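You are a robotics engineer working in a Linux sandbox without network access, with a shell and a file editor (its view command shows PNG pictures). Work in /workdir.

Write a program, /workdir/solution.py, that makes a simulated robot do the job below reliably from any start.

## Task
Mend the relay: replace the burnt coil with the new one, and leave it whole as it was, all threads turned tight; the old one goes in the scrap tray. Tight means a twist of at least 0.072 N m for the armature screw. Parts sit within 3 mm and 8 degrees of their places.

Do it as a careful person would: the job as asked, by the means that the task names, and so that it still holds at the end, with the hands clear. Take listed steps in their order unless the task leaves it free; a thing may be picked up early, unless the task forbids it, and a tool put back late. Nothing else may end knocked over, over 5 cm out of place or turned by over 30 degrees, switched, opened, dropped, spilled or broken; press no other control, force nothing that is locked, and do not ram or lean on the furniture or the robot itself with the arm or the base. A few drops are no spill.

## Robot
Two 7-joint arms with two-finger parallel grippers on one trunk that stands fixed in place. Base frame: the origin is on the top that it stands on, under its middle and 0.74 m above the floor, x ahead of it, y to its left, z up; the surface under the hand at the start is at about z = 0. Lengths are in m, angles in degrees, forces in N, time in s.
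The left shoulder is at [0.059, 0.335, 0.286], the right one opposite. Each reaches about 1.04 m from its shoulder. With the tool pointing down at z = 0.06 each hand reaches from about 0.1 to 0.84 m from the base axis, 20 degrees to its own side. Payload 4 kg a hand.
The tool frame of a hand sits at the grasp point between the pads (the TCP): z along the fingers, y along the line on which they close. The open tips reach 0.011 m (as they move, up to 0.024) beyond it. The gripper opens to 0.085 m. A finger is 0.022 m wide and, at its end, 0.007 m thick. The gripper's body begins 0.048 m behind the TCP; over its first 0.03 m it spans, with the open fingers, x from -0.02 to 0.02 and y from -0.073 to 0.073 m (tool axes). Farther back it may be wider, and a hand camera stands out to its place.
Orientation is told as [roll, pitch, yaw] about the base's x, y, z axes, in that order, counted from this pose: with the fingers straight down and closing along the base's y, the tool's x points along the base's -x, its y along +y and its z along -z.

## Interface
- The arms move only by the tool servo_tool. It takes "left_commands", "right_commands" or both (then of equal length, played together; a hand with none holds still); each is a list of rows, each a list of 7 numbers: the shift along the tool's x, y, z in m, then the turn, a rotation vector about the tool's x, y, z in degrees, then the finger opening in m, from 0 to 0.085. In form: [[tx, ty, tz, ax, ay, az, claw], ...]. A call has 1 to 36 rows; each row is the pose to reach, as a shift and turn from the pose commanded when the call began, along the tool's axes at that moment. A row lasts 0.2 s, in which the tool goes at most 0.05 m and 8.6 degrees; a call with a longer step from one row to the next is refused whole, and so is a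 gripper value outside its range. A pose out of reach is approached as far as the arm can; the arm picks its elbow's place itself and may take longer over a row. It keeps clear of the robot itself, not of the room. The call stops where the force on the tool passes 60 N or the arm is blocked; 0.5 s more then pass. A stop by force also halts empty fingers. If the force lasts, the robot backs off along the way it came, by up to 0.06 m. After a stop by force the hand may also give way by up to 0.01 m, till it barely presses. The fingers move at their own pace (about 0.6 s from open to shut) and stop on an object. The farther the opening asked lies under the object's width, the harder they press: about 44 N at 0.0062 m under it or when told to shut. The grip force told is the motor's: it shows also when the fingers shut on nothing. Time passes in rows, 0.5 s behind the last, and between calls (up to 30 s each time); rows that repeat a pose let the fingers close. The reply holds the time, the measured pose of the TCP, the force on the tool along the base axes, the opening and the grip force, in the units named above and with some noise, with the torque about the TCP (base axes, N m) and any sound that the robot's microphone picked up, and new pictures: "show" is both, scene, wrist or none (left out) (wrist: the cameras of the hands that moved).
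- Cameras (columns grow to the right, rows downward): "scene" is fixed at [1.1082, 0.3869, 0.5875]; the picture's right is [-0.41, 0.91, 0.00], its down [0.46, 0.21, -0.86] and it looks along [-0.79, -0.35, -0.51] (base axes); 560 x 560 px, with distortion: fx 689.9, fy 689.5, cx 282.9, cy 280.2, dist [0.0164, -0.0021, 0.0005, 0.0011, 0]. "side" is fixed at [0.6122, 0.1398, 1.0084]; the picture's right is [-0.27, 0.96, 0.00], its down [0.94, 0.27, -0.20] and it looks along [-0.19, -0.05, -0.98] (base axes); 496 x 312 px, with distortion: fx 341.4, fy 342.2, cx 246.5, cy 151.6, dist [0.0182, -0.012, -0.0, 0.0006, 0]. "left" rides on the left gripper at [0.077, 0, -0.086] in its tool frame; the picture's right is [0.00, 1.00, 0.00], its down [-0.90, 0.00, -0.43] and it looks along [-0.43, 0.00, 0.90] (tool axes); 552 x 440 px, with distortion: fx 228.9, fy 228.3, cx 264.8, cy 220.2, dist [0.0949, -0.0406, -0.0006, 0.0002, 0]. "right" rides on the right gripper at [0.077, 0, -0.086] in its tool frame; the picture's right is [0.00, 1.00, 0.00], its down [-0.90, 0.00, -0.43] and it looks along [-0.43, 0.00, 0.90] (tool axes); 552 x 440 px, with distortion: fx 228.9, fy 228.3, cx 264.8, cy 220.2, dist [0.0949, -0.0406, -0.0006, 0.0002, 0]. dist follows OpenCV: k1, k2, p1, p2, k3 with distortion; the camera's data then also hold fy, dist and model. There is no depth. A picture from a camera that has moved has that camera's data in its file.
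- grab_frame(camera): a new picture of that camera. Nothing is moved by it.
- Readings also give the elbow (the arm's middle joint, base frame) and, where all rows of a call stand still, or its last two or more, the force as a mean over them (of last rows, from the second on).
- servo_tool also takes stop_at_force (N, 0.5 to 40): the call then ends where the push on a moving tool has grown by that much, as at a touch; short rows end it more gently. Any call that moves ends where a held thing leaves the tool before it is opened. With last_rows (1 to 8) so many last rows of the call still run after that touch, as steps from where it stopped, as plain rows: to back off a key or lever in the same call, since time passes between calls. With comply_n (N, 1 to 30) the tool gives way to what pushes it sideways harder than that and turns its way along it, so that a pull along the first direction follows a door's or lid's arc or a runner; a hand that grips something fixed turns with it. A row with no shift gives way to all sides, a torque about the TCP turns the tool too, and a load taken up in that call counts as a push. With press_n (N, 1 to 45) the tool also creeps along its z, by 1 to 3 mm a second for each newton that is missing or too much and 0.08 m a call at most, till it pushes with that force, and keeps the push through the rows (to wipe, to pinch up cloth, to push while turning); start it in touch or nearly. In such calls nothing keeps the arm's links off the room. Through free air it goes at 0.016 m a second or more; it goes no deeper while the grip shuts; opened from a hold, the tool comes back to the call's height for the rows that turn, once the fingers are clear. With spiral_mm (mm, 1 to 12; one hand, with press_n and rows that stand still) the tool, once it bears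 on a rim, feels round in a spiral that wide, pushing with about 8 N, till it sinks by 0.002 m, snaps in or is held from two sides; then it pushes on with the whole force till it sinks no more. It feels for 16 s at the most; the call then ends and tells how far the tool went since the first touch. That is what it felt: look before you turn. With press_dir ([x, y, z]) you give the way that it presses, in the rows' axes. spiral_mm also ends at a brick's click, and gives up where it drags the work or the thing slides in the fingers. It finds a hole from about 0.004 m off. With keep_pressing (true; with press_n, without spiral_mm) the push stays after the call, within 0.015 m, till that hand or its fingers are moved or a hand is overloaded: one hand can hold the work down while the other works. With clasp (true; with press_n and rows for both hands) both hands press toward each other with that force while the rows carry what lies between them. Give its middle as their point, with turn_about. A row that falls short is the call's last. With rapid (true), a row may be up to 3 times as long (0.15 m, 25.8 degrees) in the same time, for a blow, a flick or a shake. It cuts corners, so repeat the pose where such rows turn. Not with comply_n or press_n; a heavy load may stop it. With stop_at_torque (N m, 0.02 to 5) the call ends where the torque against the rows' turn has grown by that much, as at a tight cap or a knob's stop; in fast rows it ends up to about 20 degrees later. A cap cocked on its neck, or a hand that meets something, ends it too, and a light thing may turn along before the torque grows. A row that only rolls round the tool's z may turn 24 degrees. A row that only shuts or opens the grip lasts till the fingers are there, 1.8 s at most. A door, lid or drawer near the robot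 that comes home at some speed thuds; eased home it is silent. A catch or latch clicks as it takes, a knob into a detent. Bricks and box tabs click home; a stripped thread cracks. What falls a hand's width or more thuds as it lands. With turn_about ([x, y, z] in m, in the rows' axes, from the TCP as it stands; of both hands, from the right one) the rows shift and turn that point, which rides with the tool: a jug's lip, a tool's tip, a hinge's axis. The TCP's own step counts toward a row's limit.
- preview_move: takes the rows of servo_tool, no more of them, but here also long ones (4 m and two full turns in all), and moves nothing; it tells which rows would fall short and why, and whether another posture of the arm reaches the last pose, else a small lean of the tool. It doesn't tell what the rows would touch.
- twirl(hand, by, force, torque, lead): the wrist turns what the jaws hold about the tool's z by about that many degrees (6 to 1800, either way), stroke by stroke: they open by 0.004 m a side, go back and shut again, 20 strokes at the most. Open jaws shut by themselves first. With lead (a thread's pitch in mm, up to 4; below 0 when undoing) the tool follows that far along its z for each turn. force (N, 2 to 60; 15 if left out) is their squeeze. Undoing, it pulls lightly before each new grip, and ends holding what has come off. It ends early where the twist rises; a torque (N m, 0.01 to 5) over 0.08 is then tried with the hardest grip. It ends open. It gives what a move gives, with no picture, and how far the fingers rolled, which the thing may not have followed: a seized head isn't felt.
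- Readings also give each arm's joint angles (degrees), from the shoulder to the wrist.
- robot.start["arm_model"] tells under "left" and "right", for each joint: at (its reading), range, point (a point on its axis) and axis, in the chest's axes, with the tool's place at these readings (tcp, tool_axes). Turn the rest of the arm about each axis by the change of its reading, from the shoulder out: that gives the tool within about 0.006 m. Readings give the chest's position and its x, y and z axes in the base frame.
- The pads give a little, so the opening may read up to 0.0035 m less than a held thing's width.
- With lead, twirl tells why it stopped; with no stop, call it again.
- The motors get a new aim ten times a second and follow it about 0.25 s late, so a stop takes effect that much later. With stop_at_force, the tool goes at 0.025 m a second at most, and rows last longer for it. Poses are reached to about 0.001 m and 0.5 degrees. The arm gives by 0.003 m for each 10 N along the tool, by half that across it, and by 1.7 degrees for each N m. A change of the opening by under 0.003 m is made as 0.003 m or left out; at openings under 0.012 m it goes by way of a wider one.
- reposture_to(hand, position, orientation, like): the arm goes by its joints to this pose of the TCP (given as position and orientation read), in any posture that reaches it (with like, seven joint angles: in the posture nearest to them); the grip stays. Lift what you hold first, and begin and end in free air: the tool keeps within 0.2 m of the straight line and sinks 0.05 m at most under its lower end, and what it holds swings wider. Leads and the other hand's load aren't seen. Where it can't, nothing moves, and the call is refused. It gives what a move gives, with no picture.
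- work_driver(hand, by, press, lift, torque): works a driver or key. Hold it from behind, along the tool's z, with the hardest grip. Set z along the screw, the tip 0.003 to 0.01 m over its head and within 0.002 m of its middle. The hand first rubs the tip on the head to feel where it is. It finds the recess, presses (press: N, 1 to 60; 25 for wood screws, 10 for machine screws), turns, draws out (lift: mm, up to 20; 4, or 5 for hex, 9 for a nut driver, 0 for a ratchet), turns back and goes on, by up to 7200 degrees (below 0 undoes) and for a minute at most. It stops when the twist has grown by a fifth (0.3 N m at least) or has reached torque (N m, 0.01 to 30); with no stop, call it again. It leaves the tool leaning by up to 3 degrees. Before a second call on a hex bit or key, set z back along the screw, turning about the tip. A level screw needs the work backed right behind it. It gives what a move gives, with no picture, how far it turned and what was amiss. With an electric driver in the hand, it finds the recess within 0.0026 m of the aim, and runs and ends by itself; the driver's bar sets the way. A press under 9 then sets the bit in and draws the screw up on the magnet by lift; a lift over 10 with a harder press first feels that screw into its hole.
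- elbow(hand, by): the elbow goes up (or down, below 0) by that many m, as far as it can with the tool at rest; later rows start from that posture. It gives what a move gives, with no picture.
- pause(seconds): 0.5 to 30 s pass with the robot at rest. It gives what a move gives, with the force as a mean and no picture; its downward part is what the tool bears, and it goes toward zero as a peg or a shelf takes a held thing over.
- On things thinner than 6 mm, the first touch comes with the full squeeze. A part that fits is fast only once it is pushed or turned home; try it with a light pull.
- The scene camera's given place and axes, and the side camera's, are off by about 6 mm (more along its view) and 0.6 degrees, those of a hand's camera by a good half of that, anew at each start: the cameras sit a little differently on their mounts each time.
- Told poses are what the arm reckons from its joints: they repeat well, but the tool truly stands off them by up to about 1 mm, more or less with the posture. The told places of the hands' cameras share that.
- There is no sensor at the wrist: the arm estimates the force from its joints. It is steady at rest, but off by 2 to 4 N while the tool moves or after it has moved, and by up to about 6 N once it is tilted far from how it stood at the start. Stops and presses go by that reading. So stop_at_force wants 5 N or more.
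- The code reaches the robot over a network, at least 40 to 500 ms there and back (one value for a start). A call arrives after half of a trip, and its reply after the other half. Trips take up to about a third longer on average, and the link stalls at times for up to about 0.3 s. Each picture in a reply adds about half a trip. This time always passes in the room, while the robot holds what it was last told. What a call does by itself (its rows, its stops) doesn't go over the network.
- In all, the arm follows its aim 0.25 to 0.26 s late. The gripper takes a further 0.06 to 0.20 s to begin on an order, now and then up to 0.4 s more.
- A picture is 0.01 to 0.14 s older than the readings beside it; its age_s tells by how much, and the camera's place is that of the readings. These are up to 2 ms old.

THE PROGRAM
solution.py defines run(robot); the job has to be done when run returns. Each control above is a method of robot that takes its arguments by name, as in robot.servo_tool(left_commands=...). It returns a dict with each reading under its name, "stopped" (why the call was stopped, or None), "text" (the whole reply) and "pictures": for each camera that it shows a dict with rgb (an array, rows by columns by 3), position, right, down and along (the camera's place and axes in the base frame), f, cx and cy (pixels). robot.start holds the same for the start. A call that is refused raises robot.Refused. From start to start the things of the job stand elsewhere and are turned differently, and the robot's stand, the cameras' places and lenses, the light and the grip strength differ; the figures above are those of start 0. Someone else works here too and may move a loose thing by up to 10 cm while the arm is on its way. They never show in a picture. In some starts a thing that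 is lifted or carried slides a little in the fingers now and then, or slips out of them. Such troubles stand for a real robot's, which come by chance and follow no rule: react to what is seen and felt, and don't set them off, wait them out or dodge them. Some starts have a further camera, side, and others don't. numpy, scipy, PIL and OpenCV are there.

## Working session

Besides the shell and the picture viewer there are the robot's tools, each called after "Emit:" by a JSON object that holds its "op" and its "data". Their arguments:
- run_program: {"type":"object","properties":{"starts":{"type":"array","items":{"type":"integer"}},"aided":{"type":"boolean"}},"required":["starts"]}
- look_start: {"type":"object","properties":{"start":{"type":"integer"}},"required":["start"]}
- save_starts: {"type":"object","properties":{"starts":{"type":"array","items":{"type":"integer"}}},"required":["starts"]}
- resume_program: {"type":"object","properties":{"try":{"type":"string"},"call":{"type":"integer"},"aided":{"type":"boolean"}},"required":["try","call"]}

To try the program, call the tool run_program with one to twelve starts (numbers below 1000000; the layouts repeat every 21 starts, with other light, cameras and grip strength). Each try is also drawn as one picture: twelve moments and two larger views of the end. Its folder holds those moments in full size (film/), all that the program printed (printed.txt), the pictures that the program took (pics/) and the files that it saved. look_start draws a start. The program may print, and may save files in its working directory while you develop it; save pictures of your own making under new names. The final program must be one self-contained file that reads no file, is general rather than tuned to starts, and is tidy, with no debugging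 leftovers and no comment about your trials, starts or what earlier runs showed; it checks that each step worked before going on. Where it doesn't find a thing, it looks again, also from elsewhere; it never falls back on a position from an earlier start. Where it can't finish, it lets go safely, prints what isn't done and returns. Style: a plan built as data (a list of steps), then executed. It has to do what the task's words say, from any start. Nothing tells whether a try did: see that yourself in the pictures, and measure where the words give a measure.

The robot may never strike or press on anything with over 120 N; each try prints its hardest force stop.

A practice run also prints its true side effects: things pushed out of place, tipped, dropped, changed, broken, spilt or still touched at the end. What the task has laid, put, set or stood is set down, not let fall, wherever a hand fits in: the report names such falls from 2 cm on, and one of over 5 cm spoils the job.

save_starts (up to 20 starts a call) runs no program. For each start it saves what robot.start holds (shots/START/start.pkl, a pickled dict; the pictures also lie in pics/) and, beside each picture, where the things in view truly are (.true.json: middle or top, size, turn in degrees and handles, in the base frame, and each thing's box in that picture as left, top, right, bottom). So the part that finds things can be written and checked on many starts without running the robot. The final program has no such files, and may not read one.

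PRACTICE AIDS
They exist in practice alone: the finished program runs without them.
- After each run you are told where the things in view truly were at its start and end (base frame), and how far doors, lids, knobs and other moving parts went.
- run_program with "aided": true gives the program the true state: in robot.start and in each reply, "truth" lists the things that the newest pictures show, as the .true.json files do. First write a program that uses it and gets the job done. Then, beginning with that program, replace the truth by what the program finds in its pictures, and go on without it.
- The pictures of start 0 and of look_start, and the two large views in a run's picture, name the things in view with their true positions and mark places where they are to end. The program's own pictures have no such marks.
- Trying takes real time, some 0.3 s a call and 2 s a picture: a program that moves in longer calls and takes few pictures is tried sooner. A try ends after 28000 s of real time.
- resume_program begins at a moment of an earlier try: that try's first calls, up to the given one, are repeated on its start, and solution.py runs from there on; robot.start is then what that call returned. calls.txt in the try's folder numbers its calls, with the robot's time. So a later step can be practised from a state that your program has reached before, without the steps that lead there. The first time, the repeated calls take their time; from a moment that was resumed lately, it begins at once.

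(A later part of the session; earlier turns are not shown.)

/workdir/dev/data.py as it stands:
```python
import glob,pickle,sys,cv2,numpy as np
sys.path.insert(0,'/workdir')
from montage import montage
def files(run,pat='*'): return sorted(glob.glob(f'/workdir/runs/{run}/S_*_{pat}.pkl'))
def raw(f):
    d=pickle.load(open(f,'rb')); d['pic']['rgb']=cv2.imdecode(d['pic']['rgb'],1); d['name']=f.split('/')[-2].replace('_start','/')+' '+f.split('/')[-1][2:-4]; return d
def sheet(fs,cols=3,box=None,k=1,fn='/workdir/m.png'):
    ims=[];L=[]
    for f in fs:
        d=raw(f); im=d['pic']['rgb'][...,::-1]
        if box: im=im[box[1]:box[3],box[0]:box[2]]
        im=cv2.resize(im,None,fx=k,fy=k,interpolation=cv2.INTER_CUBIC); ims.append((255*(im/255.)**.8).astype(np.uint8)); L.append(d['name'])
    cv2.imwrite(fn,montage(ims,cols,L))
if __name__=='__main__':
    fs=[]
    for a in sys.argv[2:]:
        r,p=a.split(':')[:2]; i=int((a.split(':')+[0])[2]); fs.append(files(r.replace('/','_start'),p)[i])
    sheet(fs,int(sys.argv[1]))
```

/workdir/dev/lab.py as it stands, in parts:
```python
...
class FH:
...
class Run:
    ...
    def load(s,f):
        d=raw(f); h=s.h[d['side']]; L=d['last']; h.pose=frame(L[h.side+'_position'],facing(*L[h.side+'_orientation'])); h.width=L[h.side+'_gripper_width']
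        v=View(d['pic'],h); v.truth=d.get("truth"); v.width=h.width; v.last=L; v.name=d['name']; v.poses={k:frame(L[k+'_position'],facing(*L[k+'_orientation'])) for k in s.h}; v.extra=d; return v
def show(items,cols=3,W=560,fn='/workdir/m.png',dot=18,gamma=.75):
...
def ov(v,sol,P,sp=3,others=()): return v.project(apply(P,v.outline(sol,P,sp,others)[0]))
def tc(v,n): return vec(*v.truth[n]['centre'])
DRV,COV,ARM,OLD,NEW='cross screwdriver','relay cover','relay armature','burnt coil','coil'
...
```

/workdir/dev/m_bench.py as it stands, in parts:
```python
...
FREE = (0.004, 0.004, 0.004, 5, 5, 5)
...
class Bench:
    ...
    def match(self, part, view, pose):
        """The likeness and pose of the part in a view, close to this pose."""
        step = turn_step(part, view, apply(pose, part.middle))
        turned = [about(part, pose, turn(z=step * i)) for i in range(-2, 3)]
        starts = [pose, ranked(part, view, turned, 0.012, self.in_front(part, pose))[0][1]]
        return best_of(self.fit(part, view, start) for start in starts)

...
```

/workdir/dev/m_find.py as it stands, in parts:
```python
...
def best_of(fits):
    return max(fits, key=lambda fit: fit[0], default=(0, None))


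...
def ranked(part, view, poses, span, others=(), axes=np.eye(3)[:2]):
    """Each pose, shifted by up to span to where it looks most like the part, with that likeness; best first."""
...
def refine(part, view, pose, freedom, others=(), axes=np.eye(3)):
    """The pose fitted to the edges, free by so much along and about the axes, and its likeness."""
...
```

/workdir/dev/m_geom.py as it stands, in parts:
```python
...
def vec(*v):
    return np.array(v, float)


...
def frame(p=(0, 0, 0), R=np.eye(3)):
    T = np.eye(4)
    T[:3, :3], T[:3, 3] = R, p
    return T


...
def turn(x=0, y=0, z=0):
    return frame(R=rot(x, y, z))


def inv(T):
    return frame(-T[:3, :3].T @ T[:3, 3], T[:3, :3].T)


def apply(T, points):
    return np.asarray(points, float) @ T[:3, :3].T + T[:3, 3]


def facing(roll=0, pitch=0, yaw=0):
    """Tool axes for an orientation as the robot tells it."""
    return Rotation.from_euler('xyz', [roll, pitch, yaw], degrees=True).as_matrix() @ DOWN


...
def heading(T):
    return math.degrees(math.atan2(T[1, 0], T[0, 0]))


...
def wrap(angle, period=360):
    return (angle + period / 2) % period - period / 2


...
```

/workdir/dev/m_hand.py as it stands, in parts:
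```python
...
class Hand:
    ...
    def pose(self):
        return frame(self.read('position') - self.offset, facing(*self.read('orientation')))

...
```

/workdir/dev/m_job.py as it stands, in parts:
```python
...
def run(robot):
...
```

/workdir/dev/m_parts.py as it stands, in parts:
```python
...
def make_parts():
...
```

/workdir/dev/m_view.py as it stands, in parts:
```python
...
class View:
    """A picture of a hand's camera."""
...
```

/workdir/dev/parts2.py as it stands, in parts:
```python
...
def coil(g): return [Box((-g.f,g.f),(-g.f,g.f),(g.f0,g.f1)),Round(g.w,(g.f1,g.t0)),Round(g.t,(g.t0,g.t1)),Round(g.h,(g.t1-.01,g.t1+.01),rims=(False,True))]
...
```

```bash
cd /workdir && cut -c1-220 runs/024_start4/log.txt | head -70; echo ......; cut -c1-200 runs/024_start2/log.txt | head -215
```

```text
[0 t0] AT coil [0.864, 0.262, 0.024] yaw 140.0 tilt 16
[0 t0] AT relay armature [0.552, 0.12, 0.084] yaw 180.0 tilt 0
[0 t0] AT relay cover [0.55, 0.12, 0.06] yaw 180.0 tilt 0
[0 t0] AT burnt coil [0.556, 0.12, 0.053] yaw 180.0 tilt 0
[0 t0] AT cross screwdriver [0.332, 0.174, 0.015] yaw -36.0 tilt 0
[0 t0] AT scrap tray [0.31, -0.008, 0.015] yaw -167.0 tilt 0
[0 t0] AT leaflet [0.669, -0.081, 0.133] yaw 176.0 tilt 0
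[0 t0] == survey
[2 t13] AT kitting board [0.78, 0.163, 0.008] yaw -166.0 tilt 0
[7 t29]  search relay 001_survey 0.81 [553.83 121.51  48.4 ] 
[7 t29]  search relay 002_survey 0.60 [550.41 119.43  48.4 ] 
[7 t29]  search relay 003_survey 0.10 [333.61 181.14  48.4 ] 
[13 t59]  calibrate 0.62
[13 t59]  measure left [550.88 120.48   0.52] 0.34 offset [0. 0. 0.]
[13 t59]  search tray 001_survey 0.10 [570.27 125.85  15.12] err [260.27 133.85   0.12] yaw -16.8 tilt 0/0
[13 t59]  search tray 002_survey 0.79 [312.44  -7.48  15.12] err [2.44 0.52 0.12] yaw 0.4 tilt 0/0
[13 t59]  search tray 003_survey 0.71 [312.25  -9.55  15.12] err [ 2.25 -1.55  0.12] yaw 3.1 tilt 0/0
[13 t59]  search tray 004_measure 0.00 None 
[13 t59]  search tray 008_measure 0.16 [321.4   17.64  15.12] err [11.4  25.64  0.12] yaw -1.3 tilt 0/0
[13 t59]  search driver 001_survey 0.22 [552.41 -35.78  11.96] err [ 220.41 -209.78   -3.04] yaw 54.8 tilt 0/0
[13 t59]  search driver 002_survey 0.57 [333.14 174.4   11.96] err [ 1.14  0.4  -3.04] yaw 0.2 tilt 0/0
[13 t59]  search driver 003_survey 0.61 [333.76 173.32  11.96] err [ 1.76 -0.68 -3.04] yaw 0.5 tilt 0/0
[13 t59]  search driver 004_measure 0.23 [584.31 -28.99  11.96] err [ 252.31 -202.99   -3.04] yaw 11.9 tilt 0/0
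[13 t59]  search driver 008_measure 0.66 [333.34 173.94  14.09] err [ 1.34 -0.06 -0.91] yaw -0.6 tilt 1/0
[13 t59]  search new coil 001_survey 0.49 [870.08 267.75  21.43] err [ 6.08  5.75 -2.57] yaw 24.2 tilt 0/16
[13 t59]  search new coil 002_survey 0.00 None 
[13 t59]  search new coil 003_survey 0.00 None 
[13 t59]  search new coil 004_measure 0.14 [ 702.66 -227.64   18.32] err [-161.34 -489.64   -5.68] yaw 35.9 tilt 90/16
[13 t59]  search new coil 008_measure 0.47 [874.11 267.12  21.98] err [10.11  5.12 -2.02] yaw 36.7 tilt 5/16
[13 t59] == ready_coil
[16 t81]  match new coil loose 009_pick 0.39 d [-6.22 -7.96  0.  ] err [-0.15 -2.21 -2.57] yaw 1.6 tilt 0/16
[16 t81]  search new coil 009_pick 0.51 [857.48 256.54  21.42] err [-6.52 -5.46 -2.58] yaw 8.2 tilt 180/16
[17 t88]  match new coil loose 010_pick 0.28 d [10.46  2.35  0.  ] err [ 3.94 -3.11 -2.58] yaw 19.1 tilt 180/16
[17 t88]  search new coil 010_pick 0.53 [889.06 252.65  21.25] err [25.06 -9.35 -2.75] yaw 9.3 tilt 175/16
[17 t88] TROUBLE Retry the new coil has been moved ['ready_coil:1254', 'set_aside:1244', 'lift:1226', 'pick:1089', 'look:1081']
[17 t88] == recover
[18 t92] == ready_coil
[22 t97]  match new coil loose 011_pick 0.50 d [-9.04  2.82  0.  ] err [16.01 -6.53 -2.75] yaw 9.0 tilt 175/16
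[23 t99]  match new coil loose 012_pick 0.55 d [ 6.1  -2.18  0.  ] err [22.11 -8.71 -2.75] yaw 4.9 tilt 175/16
[29 t109]  match new coil loose 013_pick 0.44 d [ 3.45 -8.09  0.  ] err [ 25.56 -15.81  -2.75] yaw 1.3 tilt 175/16
[29 t109] TROUBLE Retry the new coil has shifted ['ready_coil:1254', 'set_aside:1244', 'lift:1226', 'pick:1099']
[29 t109] == recover
[30 t111] TROUBLE Retry the left hand fell short of its goal ['recover:1558', 'move:239']
[30 t111] == recover
[31 t113] == ready_coil
[35 t120]  match new coil loose 014_pick 0.45 d [-12.28   8.01   0.  ] err [13.29 -7.8  -2.75] yaw 12.9 tilt 175/16
[36 t122]  match new coil loose 015_pick 0.55 d [9.57 1.31 0.  ] err [22.86 -6.49 -2.75] yaw 9.3 tilt 175/16
[42 t131]  match new coil loose 016_pick 0.41 d [ 4.41 -7.98  0.  ] err [ 27.26 -14.47  -2.75] yaw 5.6 tilt 175/16
[42 t131]  search new coil 016_pick 0.45 [890.95 247.6   21.73] err [ 26.95 -13.4   -2.27] yaw 5.2 tilt 177/16
[42 t131] TROUBLE Retry the new coil has shifted ['ready_coil:1254', 'set_aside:1244', 'lift:1226', 'pick:1099']
[42 t131] == recover
[43 t136] TROUBLE Retry the left hand fell short of its goal ['recover:1558', 'move:239']
[43 t136] == recover
[44 t137] == ready_coil
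[48 t142]  match new coil loose 017_pick 0.53 d [-12.41   8.26  -0.19] err [14.86 -6.2  -2.94] yaw 14.5 tilt 169/16
[49 t144]  match new coil loose 018_pick 0.60 d [ 7.95 -0.22  0.  ] err [22.8  -6.43 -2.94] yaw 1.6 tilt 169/16
[55 t154]  match new coil loose 019_pick 0.38 d [ -0.4  -11.44   0.  ] err [ 23.4  -17.87  -2.94] yaw -1.2 tilt 169/16
[55 t154]  search new coil 019_pick 0.49 [888.   243.68  21.42] err [ 25.   -17.32  -2.58] yaw -3.8 tilt 180/16
[55 t154] TROUBLE Retry the new coil has shifted ['ready_coil:1254', 'set_aside:1244', 'lift:1226', 'pick:1099']
[55 t154] == recover
[56 t159] TROUBLE Retry the left hand fell short of its goal ['recover:1558', 'move:239']
[56 t159] == recover
[57 t161] == ready_coil
[61 t166]  match new coil loose 020_pick 0.52 d [-11.96   9.84   0.43] err [13.03 -7.48 -3.15] yaw -2.9 tilt 174/16
[62 t168]  match new coil loose 021_pick 0.60 d [ 5.57 -3.5   0.6 ] err [ 18.61 -10.98  -2.55] yaw -8.7 tilt 173/16
[68 t177]  match new coil loose 022_pick 0.50 d [-0.13 -7.24  0.  ] err [ 18.47 -18.21  -1.55] yaw -13.3 tilt 173/16
[68 t177] TROUBLE Retry the new coil has shifted ['ready_coil:1254', 'set_aside:1244', 'lift:1226', 'pick:1099']
[68 t177] == recover
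[69 t180] TROUBLE Retry the left hand fell short of its goal ['recover:1558', 'move:239']
[69 t180] == recover
......
[0 t0] AT coil [0.681, 0.166, 0.021] yaw 48.0 tilt 0
[0 t0] AT relay armature [0.502, 0.07, 0.084] yaw 180.0 tilt 0
[0 t0] AT relay cover [0.5, 0.07, 0.06] yaw 180.0 tilt 0
[0 t0] AT burnt coil [0.506, 0.07, 0.053] yaw 180.0 tilt 0
[0 t0] AT leaflet [0.59, -0.188, 0.133] yaw -177.0 tilt 0
[0 t0] AT scrap tray [0.242, -0.063, 0.015] yaw -178.0 tilt 0
[0 t0] AT cross screwdriver [0.23, 0.053, 0.015] yaw -6.0 tilt 0
[0 t0] AT kitting board [0.78, 0.03, 0.008] yaw 180.0 tilt 0
[0 t0] == survey
[8 t30]  search relay 001_survey 0.78 [499.95  68.4   48.4 ] 
[8 t30]  search relay 002_survey 0.60 [498.68  68.42  48.4 ] 
[8 t30]  search relay 003_survey 0.68 [501.01  72.75  48.4 ] 
[14 t63]  calibrate 0.64
[14 t63]  measure left [500.09  69.88   0.26] 0.12 offset [0. 0. 0.]
[14 t63]  search tray 001_survey 0.00 None 
[14 t63]  search tray 002_survey 0.78 [242.29 -63.54  14.86] err [ 0.29 -0.54 -0.14] yaw -0.1 tilt 0/0
[14 t63]  search tray 003_survey 0.73 [242.46 -63.02  14.86] err [ 0.46 -0.02 -0.14] yaw 0.1 tilt 0/0
[14 t63]  search tray 004_measure 0.00 None 
[14 t63]  search tray 008_measure 0.12 [250.59 -26.36  14.86] err [ 8.59 36.64 -0.14] yaw -37.8 tilt 0/0
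[14 t63]  search driver 001_survey 0.15 [526.43  23.68  11.7 ] err [296.43 -29.32  -3.3 ] yaw -89.4 tilt 0/0
[14 t63]  search driver 002_survey 0.63 [231.03  52.21  11.7 ] err [ 1.03 -0.79 -3.3 ] yaw -0.5 tilt 0/0
[14 t63]  search driver 003_survey 0.58 [230.7   52.51  11.7 ] err [ 0.7  -0.49 -3.3 ] yaw -1.0 tilt 0/0
[14 t63]  search driver 004_measure 0.19 [552.88  71.22  11.7 ] err [322.88  18.22  -3.3 ] yaw -10.4 tilt 0/0
[14 t63]  search driver 008_measure 0.27 [ 707.57 -298.17   11.7 ] err [ 477.57 -351.17   -3.3 ] yaw -78.0 tilt 0/0
[14 t63]  search new coil 001_survey 0.61 [680.55 165.2   21.16] err [-0.45 -0.8   0.16] yaw 4.3 tilt 0/0
[14 t63]  search new coil 002_survey 0.52 [679.6  166.07  21.16] err [-1.4   0.07  0.16] yaw -2.8 tilt 0/0
[14 t63]  search new coil 003_survey 0.00 None 
[14 t63]  search new coil 004_measure 0.56 [681.54 165.35  21.16] err [ 0.54 -0.65  0.16] yaw -2.9 tilt 0/0
[14 t63]  search new coil 008_measure 0.64 [680.78 166.14  21.16] err [-0.22  0.14  0.16] yaw -1.3 tilt 0/0
[14 t63] == ready_coil
[17 t86]  match new coil loose 009_pick 0.64 d [ 0.62 -0.56  0.  ] err [ 0.4  -0.42  0.16] yaw -1.4 tilt 0/0
[18 t89]  match new coil loose 010_pick 0.72 d [-0.37 -0.16  0.  ] err [ 0.03 -0.58  0.16] yaw 0.8 tilt 0/0
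[22 t96]  match new coil loose 011_pick 0.75 d [-0.09  0.38  0.  ] err [-0.06 -0.2   0.16] yaw 1.2 tilt 0/0
[23 t99]  close left True 0.035 [-0.1, -0.6, -0.3] [0.3, 1.4, 164.8] q [14. 59. -0. 60. -0. 59.  1.]
[24 t101] INHAND coil left [-0.45 -0.51 18.19] belief [-0.55  0.   18.13] yaw 49.0 tilt 0 z 0.033
[25 t102]  spot new coil [460.   259.88   0.26]
[32 t120] STOPPED stopped in row 16 (left hand): the force on the tool changed by as much as was asked; the commanded pose now lies on the row's line, as far along as the tool got
[32 t120]  lower new coil 0.3 [0.1  0.16] q [  8.  36.  -2. 115.   3.  27.   7.] err [0.06 0.12 0.46] yaw 0.3 tilt 0/1
[33 t122] AT coil [0.46, 0.26, 0.021] yaw 45.0 tilt 0
[35 t125]  match new coil parked 014_release 0.66 d [0.38 0.4  0.  ] err [0.38 0.27 0.16] yaw -1.3 tilt 0/0
[39 t133]  match new coil parked 015_ready_coil 0.69 d [-1.18 -0.99  0.  ] err [-0.8  -0.72  0.16] yaw 0.2 tilt 0/0
[39 t133]  tabs 015_ready_coil 0.035 true side 0
[40 t138]  match new coil parked 016_ready_coil 0.68 d [0.95 0.95 0.  ] err [0.14 0.23 0.16] yaw -1.0 tilt 0/0
[40 t138]  tabs 016_ready_coil 0.580 true side 89
[41 t140] == set_aside
[49 t158]  close left True 0.0551 [-1.6, 1.2, -0.3] [0.0, 0.0, -179.8] q [ 30.  42.  -0.  91.   0.  47. -31.]
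[50 t160] INHAND relay cover left [ 0.2 -0.4 15.3] belief [ 0.59  0.   14.59] yaw -180.0 tilt 0 z 0.072
[50 t160] TEXT ['heard: pop']
[50 t160]  spot cover [600.   229.88   0.26]
[56 t175] STOPPED stopped in row 16 (left hand): the force on the tool changed by as much as was asked; the commanded pose now lies on the row's line, as far along as the tool got
[56 t175]  lower cover 1.0 [0.19 0.32] q [ 10.  48.  -0.  83.   0.  49. -11.] err [0.19 0.2  0.51] yaw 0.2 tilt 0/0
[57 t177] AT relay cover [0.6, 0.23, 0.036] yaw -180.0 tilt 0
[59 t180]  match cover parked 017_release 0.85 d [0.23 0.26 0.  ] err [ 0.23  0.14 -0.49] yaw 0.1 tilt 0/0
[59 t180] == measure_relay
[66 t207]  calibrate 0.69
[66 t207]  measure left [500.12  70.     1.09] 0.15 offset [0. 0. 0.]
[74 t239]  calibrate 0.91
[74 t239]  measure right [500.12  70.     1.09] 0.15 offset [-0.32 -0.25 -1.49]
[74 t239] == undo_screw
[77 t251]  match driver parked 028_pick 0.73 d [-0.13  0.59  0.  ] err [ 0.91 -0.21 -2.46] yaw -0.7 tilt 0/0
[78 t253]  match driver parked 029_pick 0.70 d [-0.49  0.08  0.  ] err [ 0.41 -0.13 -2.46] yaw -1.0 tilt 0/0
[84 t264]  match driver parked 030_pick 0.69 d [-1.1   0.22  0.  ] err [-0.69  0.09 -2.46] yaw -1.1 tilt 0/0
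[85 t266]  close right True 0.0281 [-0.6, 0.2, 1.5] [0.0, 0.0, 173.0] q [ 68.  39.   0. 113.   0.  28. -76.]
[86 t268] INHAND cross screwdriver right [19.66  0.26 11.89] belief [18.42  0.   14.66] yaw -6.0 tilt 0 z 0.025
[96 t291]  close left True 0.0293 [0.2, 1.0, 0.4] [41.7, 0.0, -172.4] q [-32.  20.  -5. 132. -47.  55.  56.]
[97 t292] INHAND cross screwdriver left [ 1.23  3.33 67.5 ] belief [ 0.  0. 67.] yaw -81.0 tilt 45 z 0.127
[105 t315]  tip 0.47 [ 1.42 -0.15 -0.66] true 1.6
[105 t315]  tip 0.47 [ 1.42 -0.15 -0.66] true 1.6
[105 t315]  tip 0.47 [ 1.43 -0.15 -0.42] true 1.6
[117 t350]  stroke -1 [0. 0.] 6 level 82.3 False d 157.0 top 0.084
[124 t368]  stroke -1 [0. 0.] 6 level 82.8 False d 180.0 top 0.085
[131 t386]  stroke -1 [0. 0.] 6 level 83.0 False d 179.0 top 0.085
[138 t404]  stroke -1 [0. 0.] 6 level 83.4 False d 180.0 top 0.086
[145 t422]  stroke -1 [0. 0.] 6 level 83.8 False d 180.0 top 0.086
[151 t438]  stroke -1 [0. 0.] 6 level 83.9 False d 180.0 top 0.086
[158 t456]  stroke -1 [0. 0.] 6 level 84.5 False d 180.0 top 0.087
[163 t471]  stroke -1 [0. 0.] 6 level 84.8 False d 180.0 top 0.087
[170 t488]  stroke -1 [0. 0.] 6 level 85.3 False d 180.0 top 0.088
[177 t507]  stroke -1 [0. 0.] 6 level 85.8 False d 180.0 top 0.088
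[184 t524]  stroke -1 [0. 0.] 6 level 86.1 False d 180.0 top 0.088
[191 t542]  stroke -1 [0. 0.] 6 level 86.6 False d 179.0 top 0.089
[197 t559]  stroke -1 [0. 0.] 6 level 86.5 False d 182.0 top 0.089
[204 t577]  stroke -1 [0. 0.] 6 level 86.6 False d 183.0 top 0.089
[208 t590]  stroke -1 [0. 0.] 6 level 86.6 False d 180.0 top 0.089
[208 t590] == return_driver
[221 t628]  tip 0.46 [ 1.05 -0.16 -0.56] true 1.6
[221 t628]  tip 0.46 [ 1.05 -0.16 -0.56] true 1.6
[221 t628]  tip 0.48 [ 1.05 -0.14 -0.43] true 1.6
[231 t648]  close right True 0.0281 [-0.7, -2.0, 2.0] [0.0, -45.0, 97.7] q [ 39.  40. -11. 102. -74.  28. -63.]
[241 t673] STOPPED stopped in row 16 (right hand): the force on the tool changed by as much as was asked; the commanded pose now lies on the row's line, as far along as the tool got
[241 t673]  lower driver 0.3 [0.87 0.31] q [ 69.  39.   0. 113.  -0.  28. -76.] err [ 0.15 -0.82 -2.17] yaw -0.4 tilt 0/1
[242 t674] AT cross screwdriver [0.23, 0.054, 0.015] yaw -7.0 tilt 0
[244 t678]  match driver parked 037_release 0.74 d [1.54 0.56 0.  ] err [ 0.84 -0.43 -2.46] yaw -0.3 tilt 0/0
[244 t678] == set_aside
[249 t695]  match armature fitted 038_pick 0.79 d [ 0.8  -0.23  0.  ] err [ 0.92 -0.22  0.39] yaw 0.6 tilt 0/0
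[250 t697]  match armature fitted 039_pick 0.83 d [-0.3  -0.19  0.  ] err [ 0.62 -0.4   0.39] yaw 0.2 tilt 0/0
[256 t708]  match armature fitted 040_pick 0.84 d [ 0.34 -0.31  0.  ] err [ 0.95 -0.72  0.39] yaw 0.3 tilt 0/0
[257 t710]  close left True 0.022 [-1.2, 0.4, 1.1] [-0.1, -0.1, 0.4] q [ 28.  40.  -3.  88.   3.  52. 148.]
[258 t713] INHAND relay armature left [ 7.03  0.22 19.09] belief [ 6.28  0.   18.8 ] yaw -180.0 tilt 0 z 0.096
[260 t716]  spot armature [370.12 190.     1.09]
[267 t733] STOPPED stopped in row 15 (left hand): the force on the tool changed by as much as was asked; the commanded pose now lies on the row's line, as far along as the tool got
[267 t733]  lower armature -0.2 [ 0.63 -0.6 ] q [ 22.  35.  -3. 125.   4.  20. 152.] err [ 0.69 -0.6   0.22] yaw -0.0 tilt 0/0
[268 t735] AT relay armature [0.37, 0.19, 0.007] yaw 180.0 tilt 0
[270 t738]  match armature parked 044_release 0.83 d [-0.2  -0.42  0.  ] err [-0.08 -0.42  0.39] yaw -0.1 tilt 0/0
[270 t738] == scrap_coil
[278 t761]  close left True 0.0334 [-1.2, 0.3, -0.8] [-0.2, 0.1, -179.6] q [ 30.  43.   0.  90.   0.  47. -31.]
[279 t763] INHAND burnt coil left [ 0.36  0.17 20.3 ] belief [ 0.29  0.   19.5 ] yaw -180.0 tilt 0 z 0.065
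[281 t771]  match tray loose 045_scrap_coil 0.78 d [-1.19  0.74  0.  ] err [-0.9   0.2  -0.14] yaw -0.0 tilt 0/0
[285 t781] STOPPED stopped in row 16 (left hand): the force on the tool changed by as much as was asked; the commanded pose now lies on the row's line, as far along as the tool got
[285 t781]  lower burnt coil 0.8 [ 0.33 -0.01] q [ 64.  38.   1. 108.  -0.  34. -65.] err [ 0.56 -0.28  1.  ] yaw -0.0 tilt 0/0
[286 t782] AT burnt coil [0.256, -0.062, 0.025] yaw -179.0 tilt 0
[288 t786]  match burnt coil parked 047_release 0.61 d [-0.08 -0.02  0.  ] err [ 0.02 -0.29  0.16] yaw 0.9 tilt 0/0
[288 t786] == fit_coil
[292 t793]  match new coil parked 048_pick 0.62 d [-0.17  0.03  0.  ] err [-0.03  0.26  0.16] yaw 6.4 tilt 0/0
[293 t796]  match new coil parked 049_pick 0.71 d [-0.11 -0.44  0.  ] err [-0.14 -0.18  0.16] yaw 0.4 tilt 0/0
[299 t806]  match new coil parked 050_pick 0.75 d [0.34 0.35 0.  ] err [0.2  0.17 0.16] yaw -0.2 tilt 0/0
[300 t809]  close left True 0.0361 [-0.9, 0.5, -0.8] [0.0, -0.1, -134.6] q [ 10.  38.   1. 114.  -1.  27. -54.]
[301 t811] INHAND coil left [ 0.22 -0.21  5.5 ] belief [0.34 0.   5.74] yaw 45.0 tilt 0 z 0.033
[308 t830] STOPPED stopped in row 17 (left hand): the force on the tool changed by as much as was asked; the commanded pose now lies on the row's line, as far along as the tool got
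[308 t830]  lower new coil -0.5 [0.31 0.18] q [ 24.  45. -10.  90.  10.  46. -38.] err [0.44 0.22 0.46] yaw 0.3 tilt 0/0
[309 t832]  press 12 {} [506.2  69.9  59.2] [-3.2, 2.2, 9.6]
[310 t834] AT coil [0.506, 0.07, 0.053] yaw 0.0 tilt 0
[312 t838]  match new coil fitted 052_release 0.68 d [ 0.03 -0.14  0.  ] err [ 0.15 -0.12  1.  ] yaw -0.2 tilt 0/0
[312 t838] == fit_armature
[316 t852]  match armature parked 053_pick 0.82 d [ 0.14 -0.02  0.  ] err [ 0.06 -0.44  0.39] yaw -0.2 tilt 0/0
[317 t854]  match armature parked 054_pick 0.85 d [0.05 0.18 0.  ] err [ 0.12 -0.25  0.39] yaw -0.1 tilt 0/0
[323 t865]  match armature parked 055_pick 0.85 d [-0.11 -0.22  0.  ] err [ 0.01 -0.48  0.39] yaw -0.1 tilt 0/0
[324 t867]  close left True 0.022 [-0.4, -0.6, -0.5] [-0.1, -0.1, 0.0] q [ 22.  35.  -2. 126.   4.  20. 152.]
[325 t869] INHAND relay armature left [ 5.74  0.14 20.59] belief [ 5.73  0.   19.  ] yaw 180.0 tilt 0 z 0.018
[330 t883] STOPPED stopped in row 18 (left hand): the force on the tool changed by as much as was asked; the commanded pose now lies on the row's line, as far along as the tool got
[330 t883]  lower armature 0.4 [0.28 0.07] q [ 28.  40.  -3.  88.   2.  52. 148.] err [0.31 0.07 0.82] yaw -0.0 tilt 0/0
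[331 t884] AT relay armature [0.502, 0.07, 0.084] yaw 180.0 tilt 0
[333 t888]  match armature fitted 057_release 0.75 d [-0.61  0.03  0.  ] err [-0.49  0.04  0.39] yaw 0.2 tilt 0/0
[333 t888] == tighten_screw
[338 t904]  match driver parked 058_pick 0.72 d [0.23 0.07 0.  ] err [ 1.08 -0.36 -2.46] yaw -0.3 tilt 0/0
[339 t906]  match driver parked 059_pick 0.70 d [-0.63 -0.03  0.  ] err [ 0.44 -0.38 -2.46] yaw -0.5 tilt 0/0
[345 t917]  match driver parked 060_pick 0.70 d [-1.07  0.19  0.  ] err [-0.63 -0.19 -2.46] yaw -0.5 tilt 0/0
[346 t919]  close right True 0.0281 [1.0, -0.5, -0.2] [0.0, -0.1, 172.4] q [ 68.  39.  -1. 113.   1.  28. -77.]
[347 t921] INHAND cross screwdriver right [19.82 -0.47 11.66] belief [19.18  0.   14.52] yaw -7.0 tilt 1 z 0.025
[359 t947]  close left True 0.0293 [-1.9, 0.5, -2.0] [41.6, -0.1, -171.8] q [-32.  19.  -5. 132. -47.  55.  56.]
[360 t948] INHAND cross screwdriver left [ 1.44  4.09 68.89] belief [ 0.  0. 67.] yaw -82.0 tilt 45 z 0.127
[368 t971]  tip 0.47 [1.1  0.19 1.15] true 2.9
[368 t971]  tip 0.46 [1.1  0.19 1.15] true 2.9
[368 t971]  tip 0.49 [1.1  0.19 1.15] true 2.9
[380 t1012]  stroke 1 [0. 0.] 6 level 86.2 False d 180.0 top 0.088
[386 t1028]  stroke 1 [0. 0.] 6 level 85.7 False d 179.0 top 0.088
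[393 t1046]  stroke 1 [0. 0.] 6 level 85.5 False d 180.0 top 0.088
[400 t1064]  stroke 1 [0. 0.] 6 level 85.0 False d 180.0 top 0.087
[407 t1082]  stroke 1 [0. 0.] 6 level 84.7 False d 180.0 top 0.087
[414 t1100]  stroke 1 [0. 0.] 6 level 84.3 False d 180.0 top 0.086
[421 t1118]  stroke 1 [0. 0.] 6 level 83.7 False d 180.0 top 0.086
[428 t1138]  stroke 1 [0. 0.] 6 level 83.2 False d 180.0 top 0.086
[434 t1155]  stroke 1 [0. 0.] 6 level 82.9 False d 180.0 top 0.085
[438 t1171]  stroke 1 [0. 0.] 6 level 82.5 False d 180.0 top 0.085
[443 t1189]  stroke 1 [0. 0.] 6 level 82.1 False d 180.0 top 0.084
[450 t1209]  stroke 1 [0. 0.] 6 level 81.7 False d 180.0 top 0.084
[455 t1218] STOPPED stopped in row 9 (left hand): the torque grew by the amount asked; the commanded pose is now the measured one
[458 t1229]  stroke 1 [0. 0.] 6 level 81.6 False d 34.0 top 0.084
[463 t1239] STOPPED stopped in row 14 (left hand): the torque grew by the amount asked; the commanded pose is now the measured one
[464 t1242] STOPPED stopped in row 8 (left hand): the torque grew by the amount asked; the commanded pose is now the measured one
[466 t1246]  stroke 1 [0. 0.] 6 level 81.6 True d 2.0 top 0.084
[466 t1246] == return_driver
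[479 t1286]  tip 0.44 [ 0.53 -0.06  0.71] true 2.9
[479 t1286]  tip 0.44 [ 0.53 -0.06  0.71] true 2.9
[479 t1286]  tip 0.46 [ 0.53 -0.06  0.83] true 2.9
[488 t1304]  close right True 0.0281 [0.6, -1.4, 2.0] [0.3, -45.3, 97.7] q [ 38.  40. -12. 102. -74.  28. -62.]
[498 t1329] STOPPED stopped in row 16 (right hand): the force on the tool changed by as much as was asked; the commanded pose now lies on the row's line, as far along as the tool got
[498 t1329]  lower driver 0.5 [-0.46  0.29] q [ 69.  39.   1. 112.  -1.  28. -75.] err [ 0.87 -0.6  -3.07] yaw -0.3 tilt 0/2
[499 t1331] AT cross screwdriver [0.229, 0.054, 0.015] yaw -8.0 tilt 0
[501 t1334]  match driver parked 067_release 0.72 d [-0.54 -0.03  0.  ] err [-0.15 -0.01 -2.46] yaw -0.6 tilt 0/0
[501 t1334] == fit_cover
[506 t1347]  match cover parked 068_pick 0.82 d [-0.14 -0.03  0.  ] err [ 0.08  0.11 -0.49] yaw -0.0 tilt 0/0
[507 t1349]  match cover parked 069_pick 0.83 d [ 0.06 -0.04  0.  ] err [ 0.14  0.07 -0.49] yaw -0.2 tilt 0/0
[513 t1360]  match cover parked 070_pick 0.73 d [-0.06  0.37  0.  ] err [ 0.09  0.45 -0.49] yaw 0.2 tilt 0/0
[514 t1362]  close left True 0.0551 [-2.3, 0.1, 4.3] [0.0, 0.0, 179.9] q [ 10.  48.  -0.  83.   0.  49. -10.]
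[515 t1364] INHAND relay cover left [-0.1  0.5 15.4] belief [ 0.59  0.   15.19] yaw -180.0 tilt 0 z 0.047
[521 t1382] STOPPED stopped in row 18 (left hand): the force on the tool changed by as much as was asked; the commanded pose now lies on the row's line, as far along as the tool got
[521 t1382]  lower cover -0.7 [ 0.16 -0.  ] q [ 30.  42.   0.  91.   0.  47. -30.] err [ 0.29 -0.   -0.39] yaw -0.1 tilt 0/0
[522 t1384]  press 15 {} [500.3  69.4  75.8] [-3.3, 2.6, 14.5]
[523 t1386] TEXT ['heard: snap']
[523 t1386]  press 23 {} [499.9  69.7  74.6] [-5.2, 3.8, 21.9]
[524 t1388] AT relay cover [0.5, 0.07, 0.06] yaw -180.0 tilt 0
[525 t1390] TROUBLE Retry the left hand fell short of its goal ['fit_cover:1363', 'release:1137', 'move:239']
[525 t1390] == recover
[526 t1392] == fit_cover
[533 t1404]  close left True 0.0551 [0.5, -3.6, -1.4] [0.1, 0.1, -179.6] q [ 30.  42.   0.  91.  -0.  47. -31.]
[534 t1407] INHAND relay cover left [ 0.6   0.28 15.  ] belief [ 0.5   0.   14.26] yaw -180.0 tilt 0 z 0.073
[534 t1407] TEXT ['heard: pop']
[537 t1417] STOPPED stopped in row 16 (left hand): the force on the tool changed by as much as was asked; the commanded pose now lies on the row's line, as far along as the tool got
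[537 t1417]  lower cover 1.2 [0.4 0.2] q [ 30.  42.   0.  91.  -0.  47. -31.] err [0.5  0.2  1.54] yaw 0.4 tilt 0/0
[538 t1419]  press 15 {} [500.2  69.8  76.5] [-3.9, 1.9, 14.5]
[539 t1421] TEXT ['heard: snap']
[539 t1421]  press 23 {} [499.6  69.9  75.5] [-7.5, 2.7, 22.6]
[540 t1423] AT relay cover [0.5, 0.07, 0.06] yaw 180.0 tilt 0
[541 t1424] TROUBLE Retry the left hand fell short of its goal ['fit_cover:1363', 'release:1137', 'move:239']
[541 t1424] == recover
[542 t1426] == fit_cover
[549 t1439]  close left True 0.0551 [-1.8, -2.8, 0.8] [0.1, -0.1, 179.8] q [ 30.  42.  -0.  91.  -0.  47. -30.]
[550 t1441] INHAND relay cover left [ 0.93  0.27 16.6 ] belief [ 0.35  0.   15.56] yaw 180.0 tilt 0 z 0.071
[550 t1441] TEXT ['heard: pop']
[556 t1456] STOPPED stopped in row 16 (left hand): the force on the tool changed by as much as was asked; the commanded pose now lies on the row's line, as far along as the tool got
[556 t1456]  lower cover 1.4 [ 0.2 -0.7] q [ 31.  42.   0.  90.   0.  48. -31.] err [0.29 0.38 1.74] yaw 0.3 tilt 0/0
[557 t1458]  press 15 {} [500.2  69.2  77.9] [-4.6, 2.1, 14.1]
[558 t1460] TEXT ['heard: snap']
[558 t1460]  press 23 {} [499.4  69.8  77. ] [-7.6, 3.7, 23.0]
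[559 t1462] AT relay cover [0.5, 0.07, 0.06] yaw -180.0 tilt 0
[560 t1464] TROUBLE Retry the left hand fell short of its goal ['fit_cover:1363', 'release:1137', 'move:239']
[560 t1464] == recover
[561 t1466] == fit_cover
[568 t1479]  close left True 0.0547 [-0.4, 0.3, -0.2] [0.2, 0.1, -179.9] q [ 30.  42.  -0.  91.  -0.  47. -30.]
[569 t1481] INHAND relay cover left [ 0.17 -0.06 15.9 ] belief [ 0.3   0.   14.76] yaw -180.0 tilt 0 z 0.072
[569 t1481] TEXT ['heard: pop']
[575 t1496] STOPPED stopped in row 16 (left hand): the force on the tool changed by as much as was asked; the commanded pose now lies on the row's line, as far along as the tool got
[575 t1496]  lower cover 1.1 [ 0.4 -0. ] q [ 30.  42.  -0.  91.  -0.  47. -30.] err [ 0.5  -0.05  1.45] yaw 0.1 tilt 0/0
[576 t1498]  press 15 {} [500.4  69.7  76.9] [-3.5, 2.9, 14.5]
```

```bash
cd /workdir && cat > dev/lab2.py <<'EOF'
import os; os.environ['MODS']='geom hand shape view parts find bench job'
from lab import *
TN={'cover':COV,'armature':ARM,'burnt coil':OLD,'new coil':NEW,'driver':DRV,'tray':'scrap tray'}
class Off(Job):
    def __init__(s):
        s.parts=make_parts(); s.relay,s.cover,s.armature,s.burnt,s.coil,s.driver,s.tray=s.parts.values(); s.overviews=[]
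def load(run,n):
    """view number n of a run, with a bench in the state of that moment"""
    f=glob.glob(f"/workdir/runs/{run.replace('/','_start')}/S_{n:03d}_*.pkl")[0]; d=raw(f); h=FH(d['side']); L=d['last']
    h.mount=d['mount']; h.pose=frame(L[h.side+'_position']-d['offset'],facing(*L[h.side+'_orientation'])); h.width=L[h.side+'_gripper_width']
    v=View(d['pic'],h); v.truth=d['truth']; v.name=d['name']; v.extra=d; v.last=L; b=Off()
    for k,(st,P) in d['state'].items(): b.parts[k].state,b.parts[k].pose=st,P
    return v,b
def err(part,pose,v):
    t=v.truth.get(TN.get(part.name))
    if t is None or pose is None: return ''
    lying=pose@inv(part.rests[0])
    return f"err {((apply(pose,part.middle)-t['centre'])*1e3).round(1)} yaw {wrap(heading(lying)-t['yaw'],min(part.period,180)):.1f} tilt {math.degrees(math.acos(np.clip(lying[2,2],-1,1))):.0f}/{t['tilt']}"
EOF
cat > /tmp/t3.py <<'EOF'
from lab2 import *
items=[]
for n in(9,10,12,13):
    v,b=load('024/4',n); p=b.coil; c=tc(v,NEW)
    G=[frame(c)@turn(*(t*vec(math.cos(a),math.sin(a))))@turn(z=y)@frame(-p.middle) for y in range(0,90,15) for t,a in[(0,0)]+[(15,a) for a in np.arange(8)*np.pi/4]]
    R=ranked(p,v,G,.008); F=[refine(p,v,q,FREE) for s,q in R[:5]]
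    print(n,[f'{s:.2f}' for s,q in R[:5]]); 
    for s,q in F: print('   ',f'{s:.2f}',err(p,q,v),q[:3,2])
    items.append((v,[ov(v,p.solids,best_of(F)[1],3)],None))
    s,q=b.match(p,v,b.coil.pose); items.append((v,[ov(v,p.solids,q,3)],None))
show(items,4,440,dot=20)
EOF
./py /tmp/t3.py
```

```text
9 ['0.54', '0.50', '0.46', '0.46', '0.45']
    0.51 err [ 0.8 -0.3 -0.1] yaw 8.2 tilt 16/16 [0.2  0.18 0.96]
    0.49 err [ 0.9 -0.7 -0.1] yaw -2.1 tilt 15/16 [0.19 0.19 0.96]
    0.47 err [ 1.6 -0.3 -0.6] yaw -7.2 tilt 15/16 [0.09 0.25 0.96]
    0.51 err [0.3 0.4 0.3] yaw 7.2 tilt 15/16 [0.13 0.22 0.97]
    0.47 err [ 0.9 -0.6 -0.1] yaw -19.8 tilt 16/16 [0.19 0.19 0.96]
10 ['0.73', '0.70', '0.62', '0.60', '0.60']
    0.72 err [0.4 0.5 0.7] yaw -1.0 tilt 16/16 [0.17 0.22 0.96]
    0.71 err [1.2 0.2 0.2] yaw 3.8 tilt 16/16 [0.16 0.21 0.96]
    0.66 err [ 4.9 -1.  -2.1] yaw 4.3 tilt 14/16 [0.09 0.23 0.97]
    0.62 err [ 1.8 -0.3  0. ] yaw 23.4 tilt 17/16 [0.17 0.23 0.96]
    0.68 err [ 6.3 -1.7 -2.5] yaw -4.8 tilt 15/16 [0.08 0.24 0.97]
12 ['0.73', '0.69', '0.65', '0.63', '0.61']
    0.76 err [0.5 0.2 0.8] yaw -0.4 tilt 16/16 [0.17 0.22 0.96]
    0.76 err [1.2 0.  0.4] yaw 2.5 tilt 15/16 [0.16 0.21 0.96]
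    0.68 err [ 5.7 -1.7 -1.7] yaw 10.9 tilt 15/16 [0.06 0.24 0.97]
    0.71 err [ 5.4 -1.8 -2.2] yaw -4.6 tilt 15/16 [0.09 0.24 0.97]
    0.67 err [ 5.2 -1.6 -1.4] yaw 22.9 tilt 15/16 [0.07 0.25 0.97]
13 ['0.59', '0.54', '0.53', '0.51', '0.51']
    0.62 err [ 0.2 -0.2 -0.2] yaw -1.9 tilt 17/16 [0.23 0.19 0.96]
    0.59 err [ 1.6 -0.   0.6] yaw 7.1 tilt 15/16 [0.17 0.21 0.96]
    0.48 err [ 1.7 -0.1  0.6] yaw -21.9 tilt 15/16 [0.16 0.21 0.96]
    0.52 err [ 6.1 -2.5  0.3] yaw -5.2 tilt 15/16 [0.01 0.25 0.97]
    0.58 err [ 4.5 -2.  -0.2] yaw 9.0 tilt 14/16 [0.05 0.24 0.97]
```

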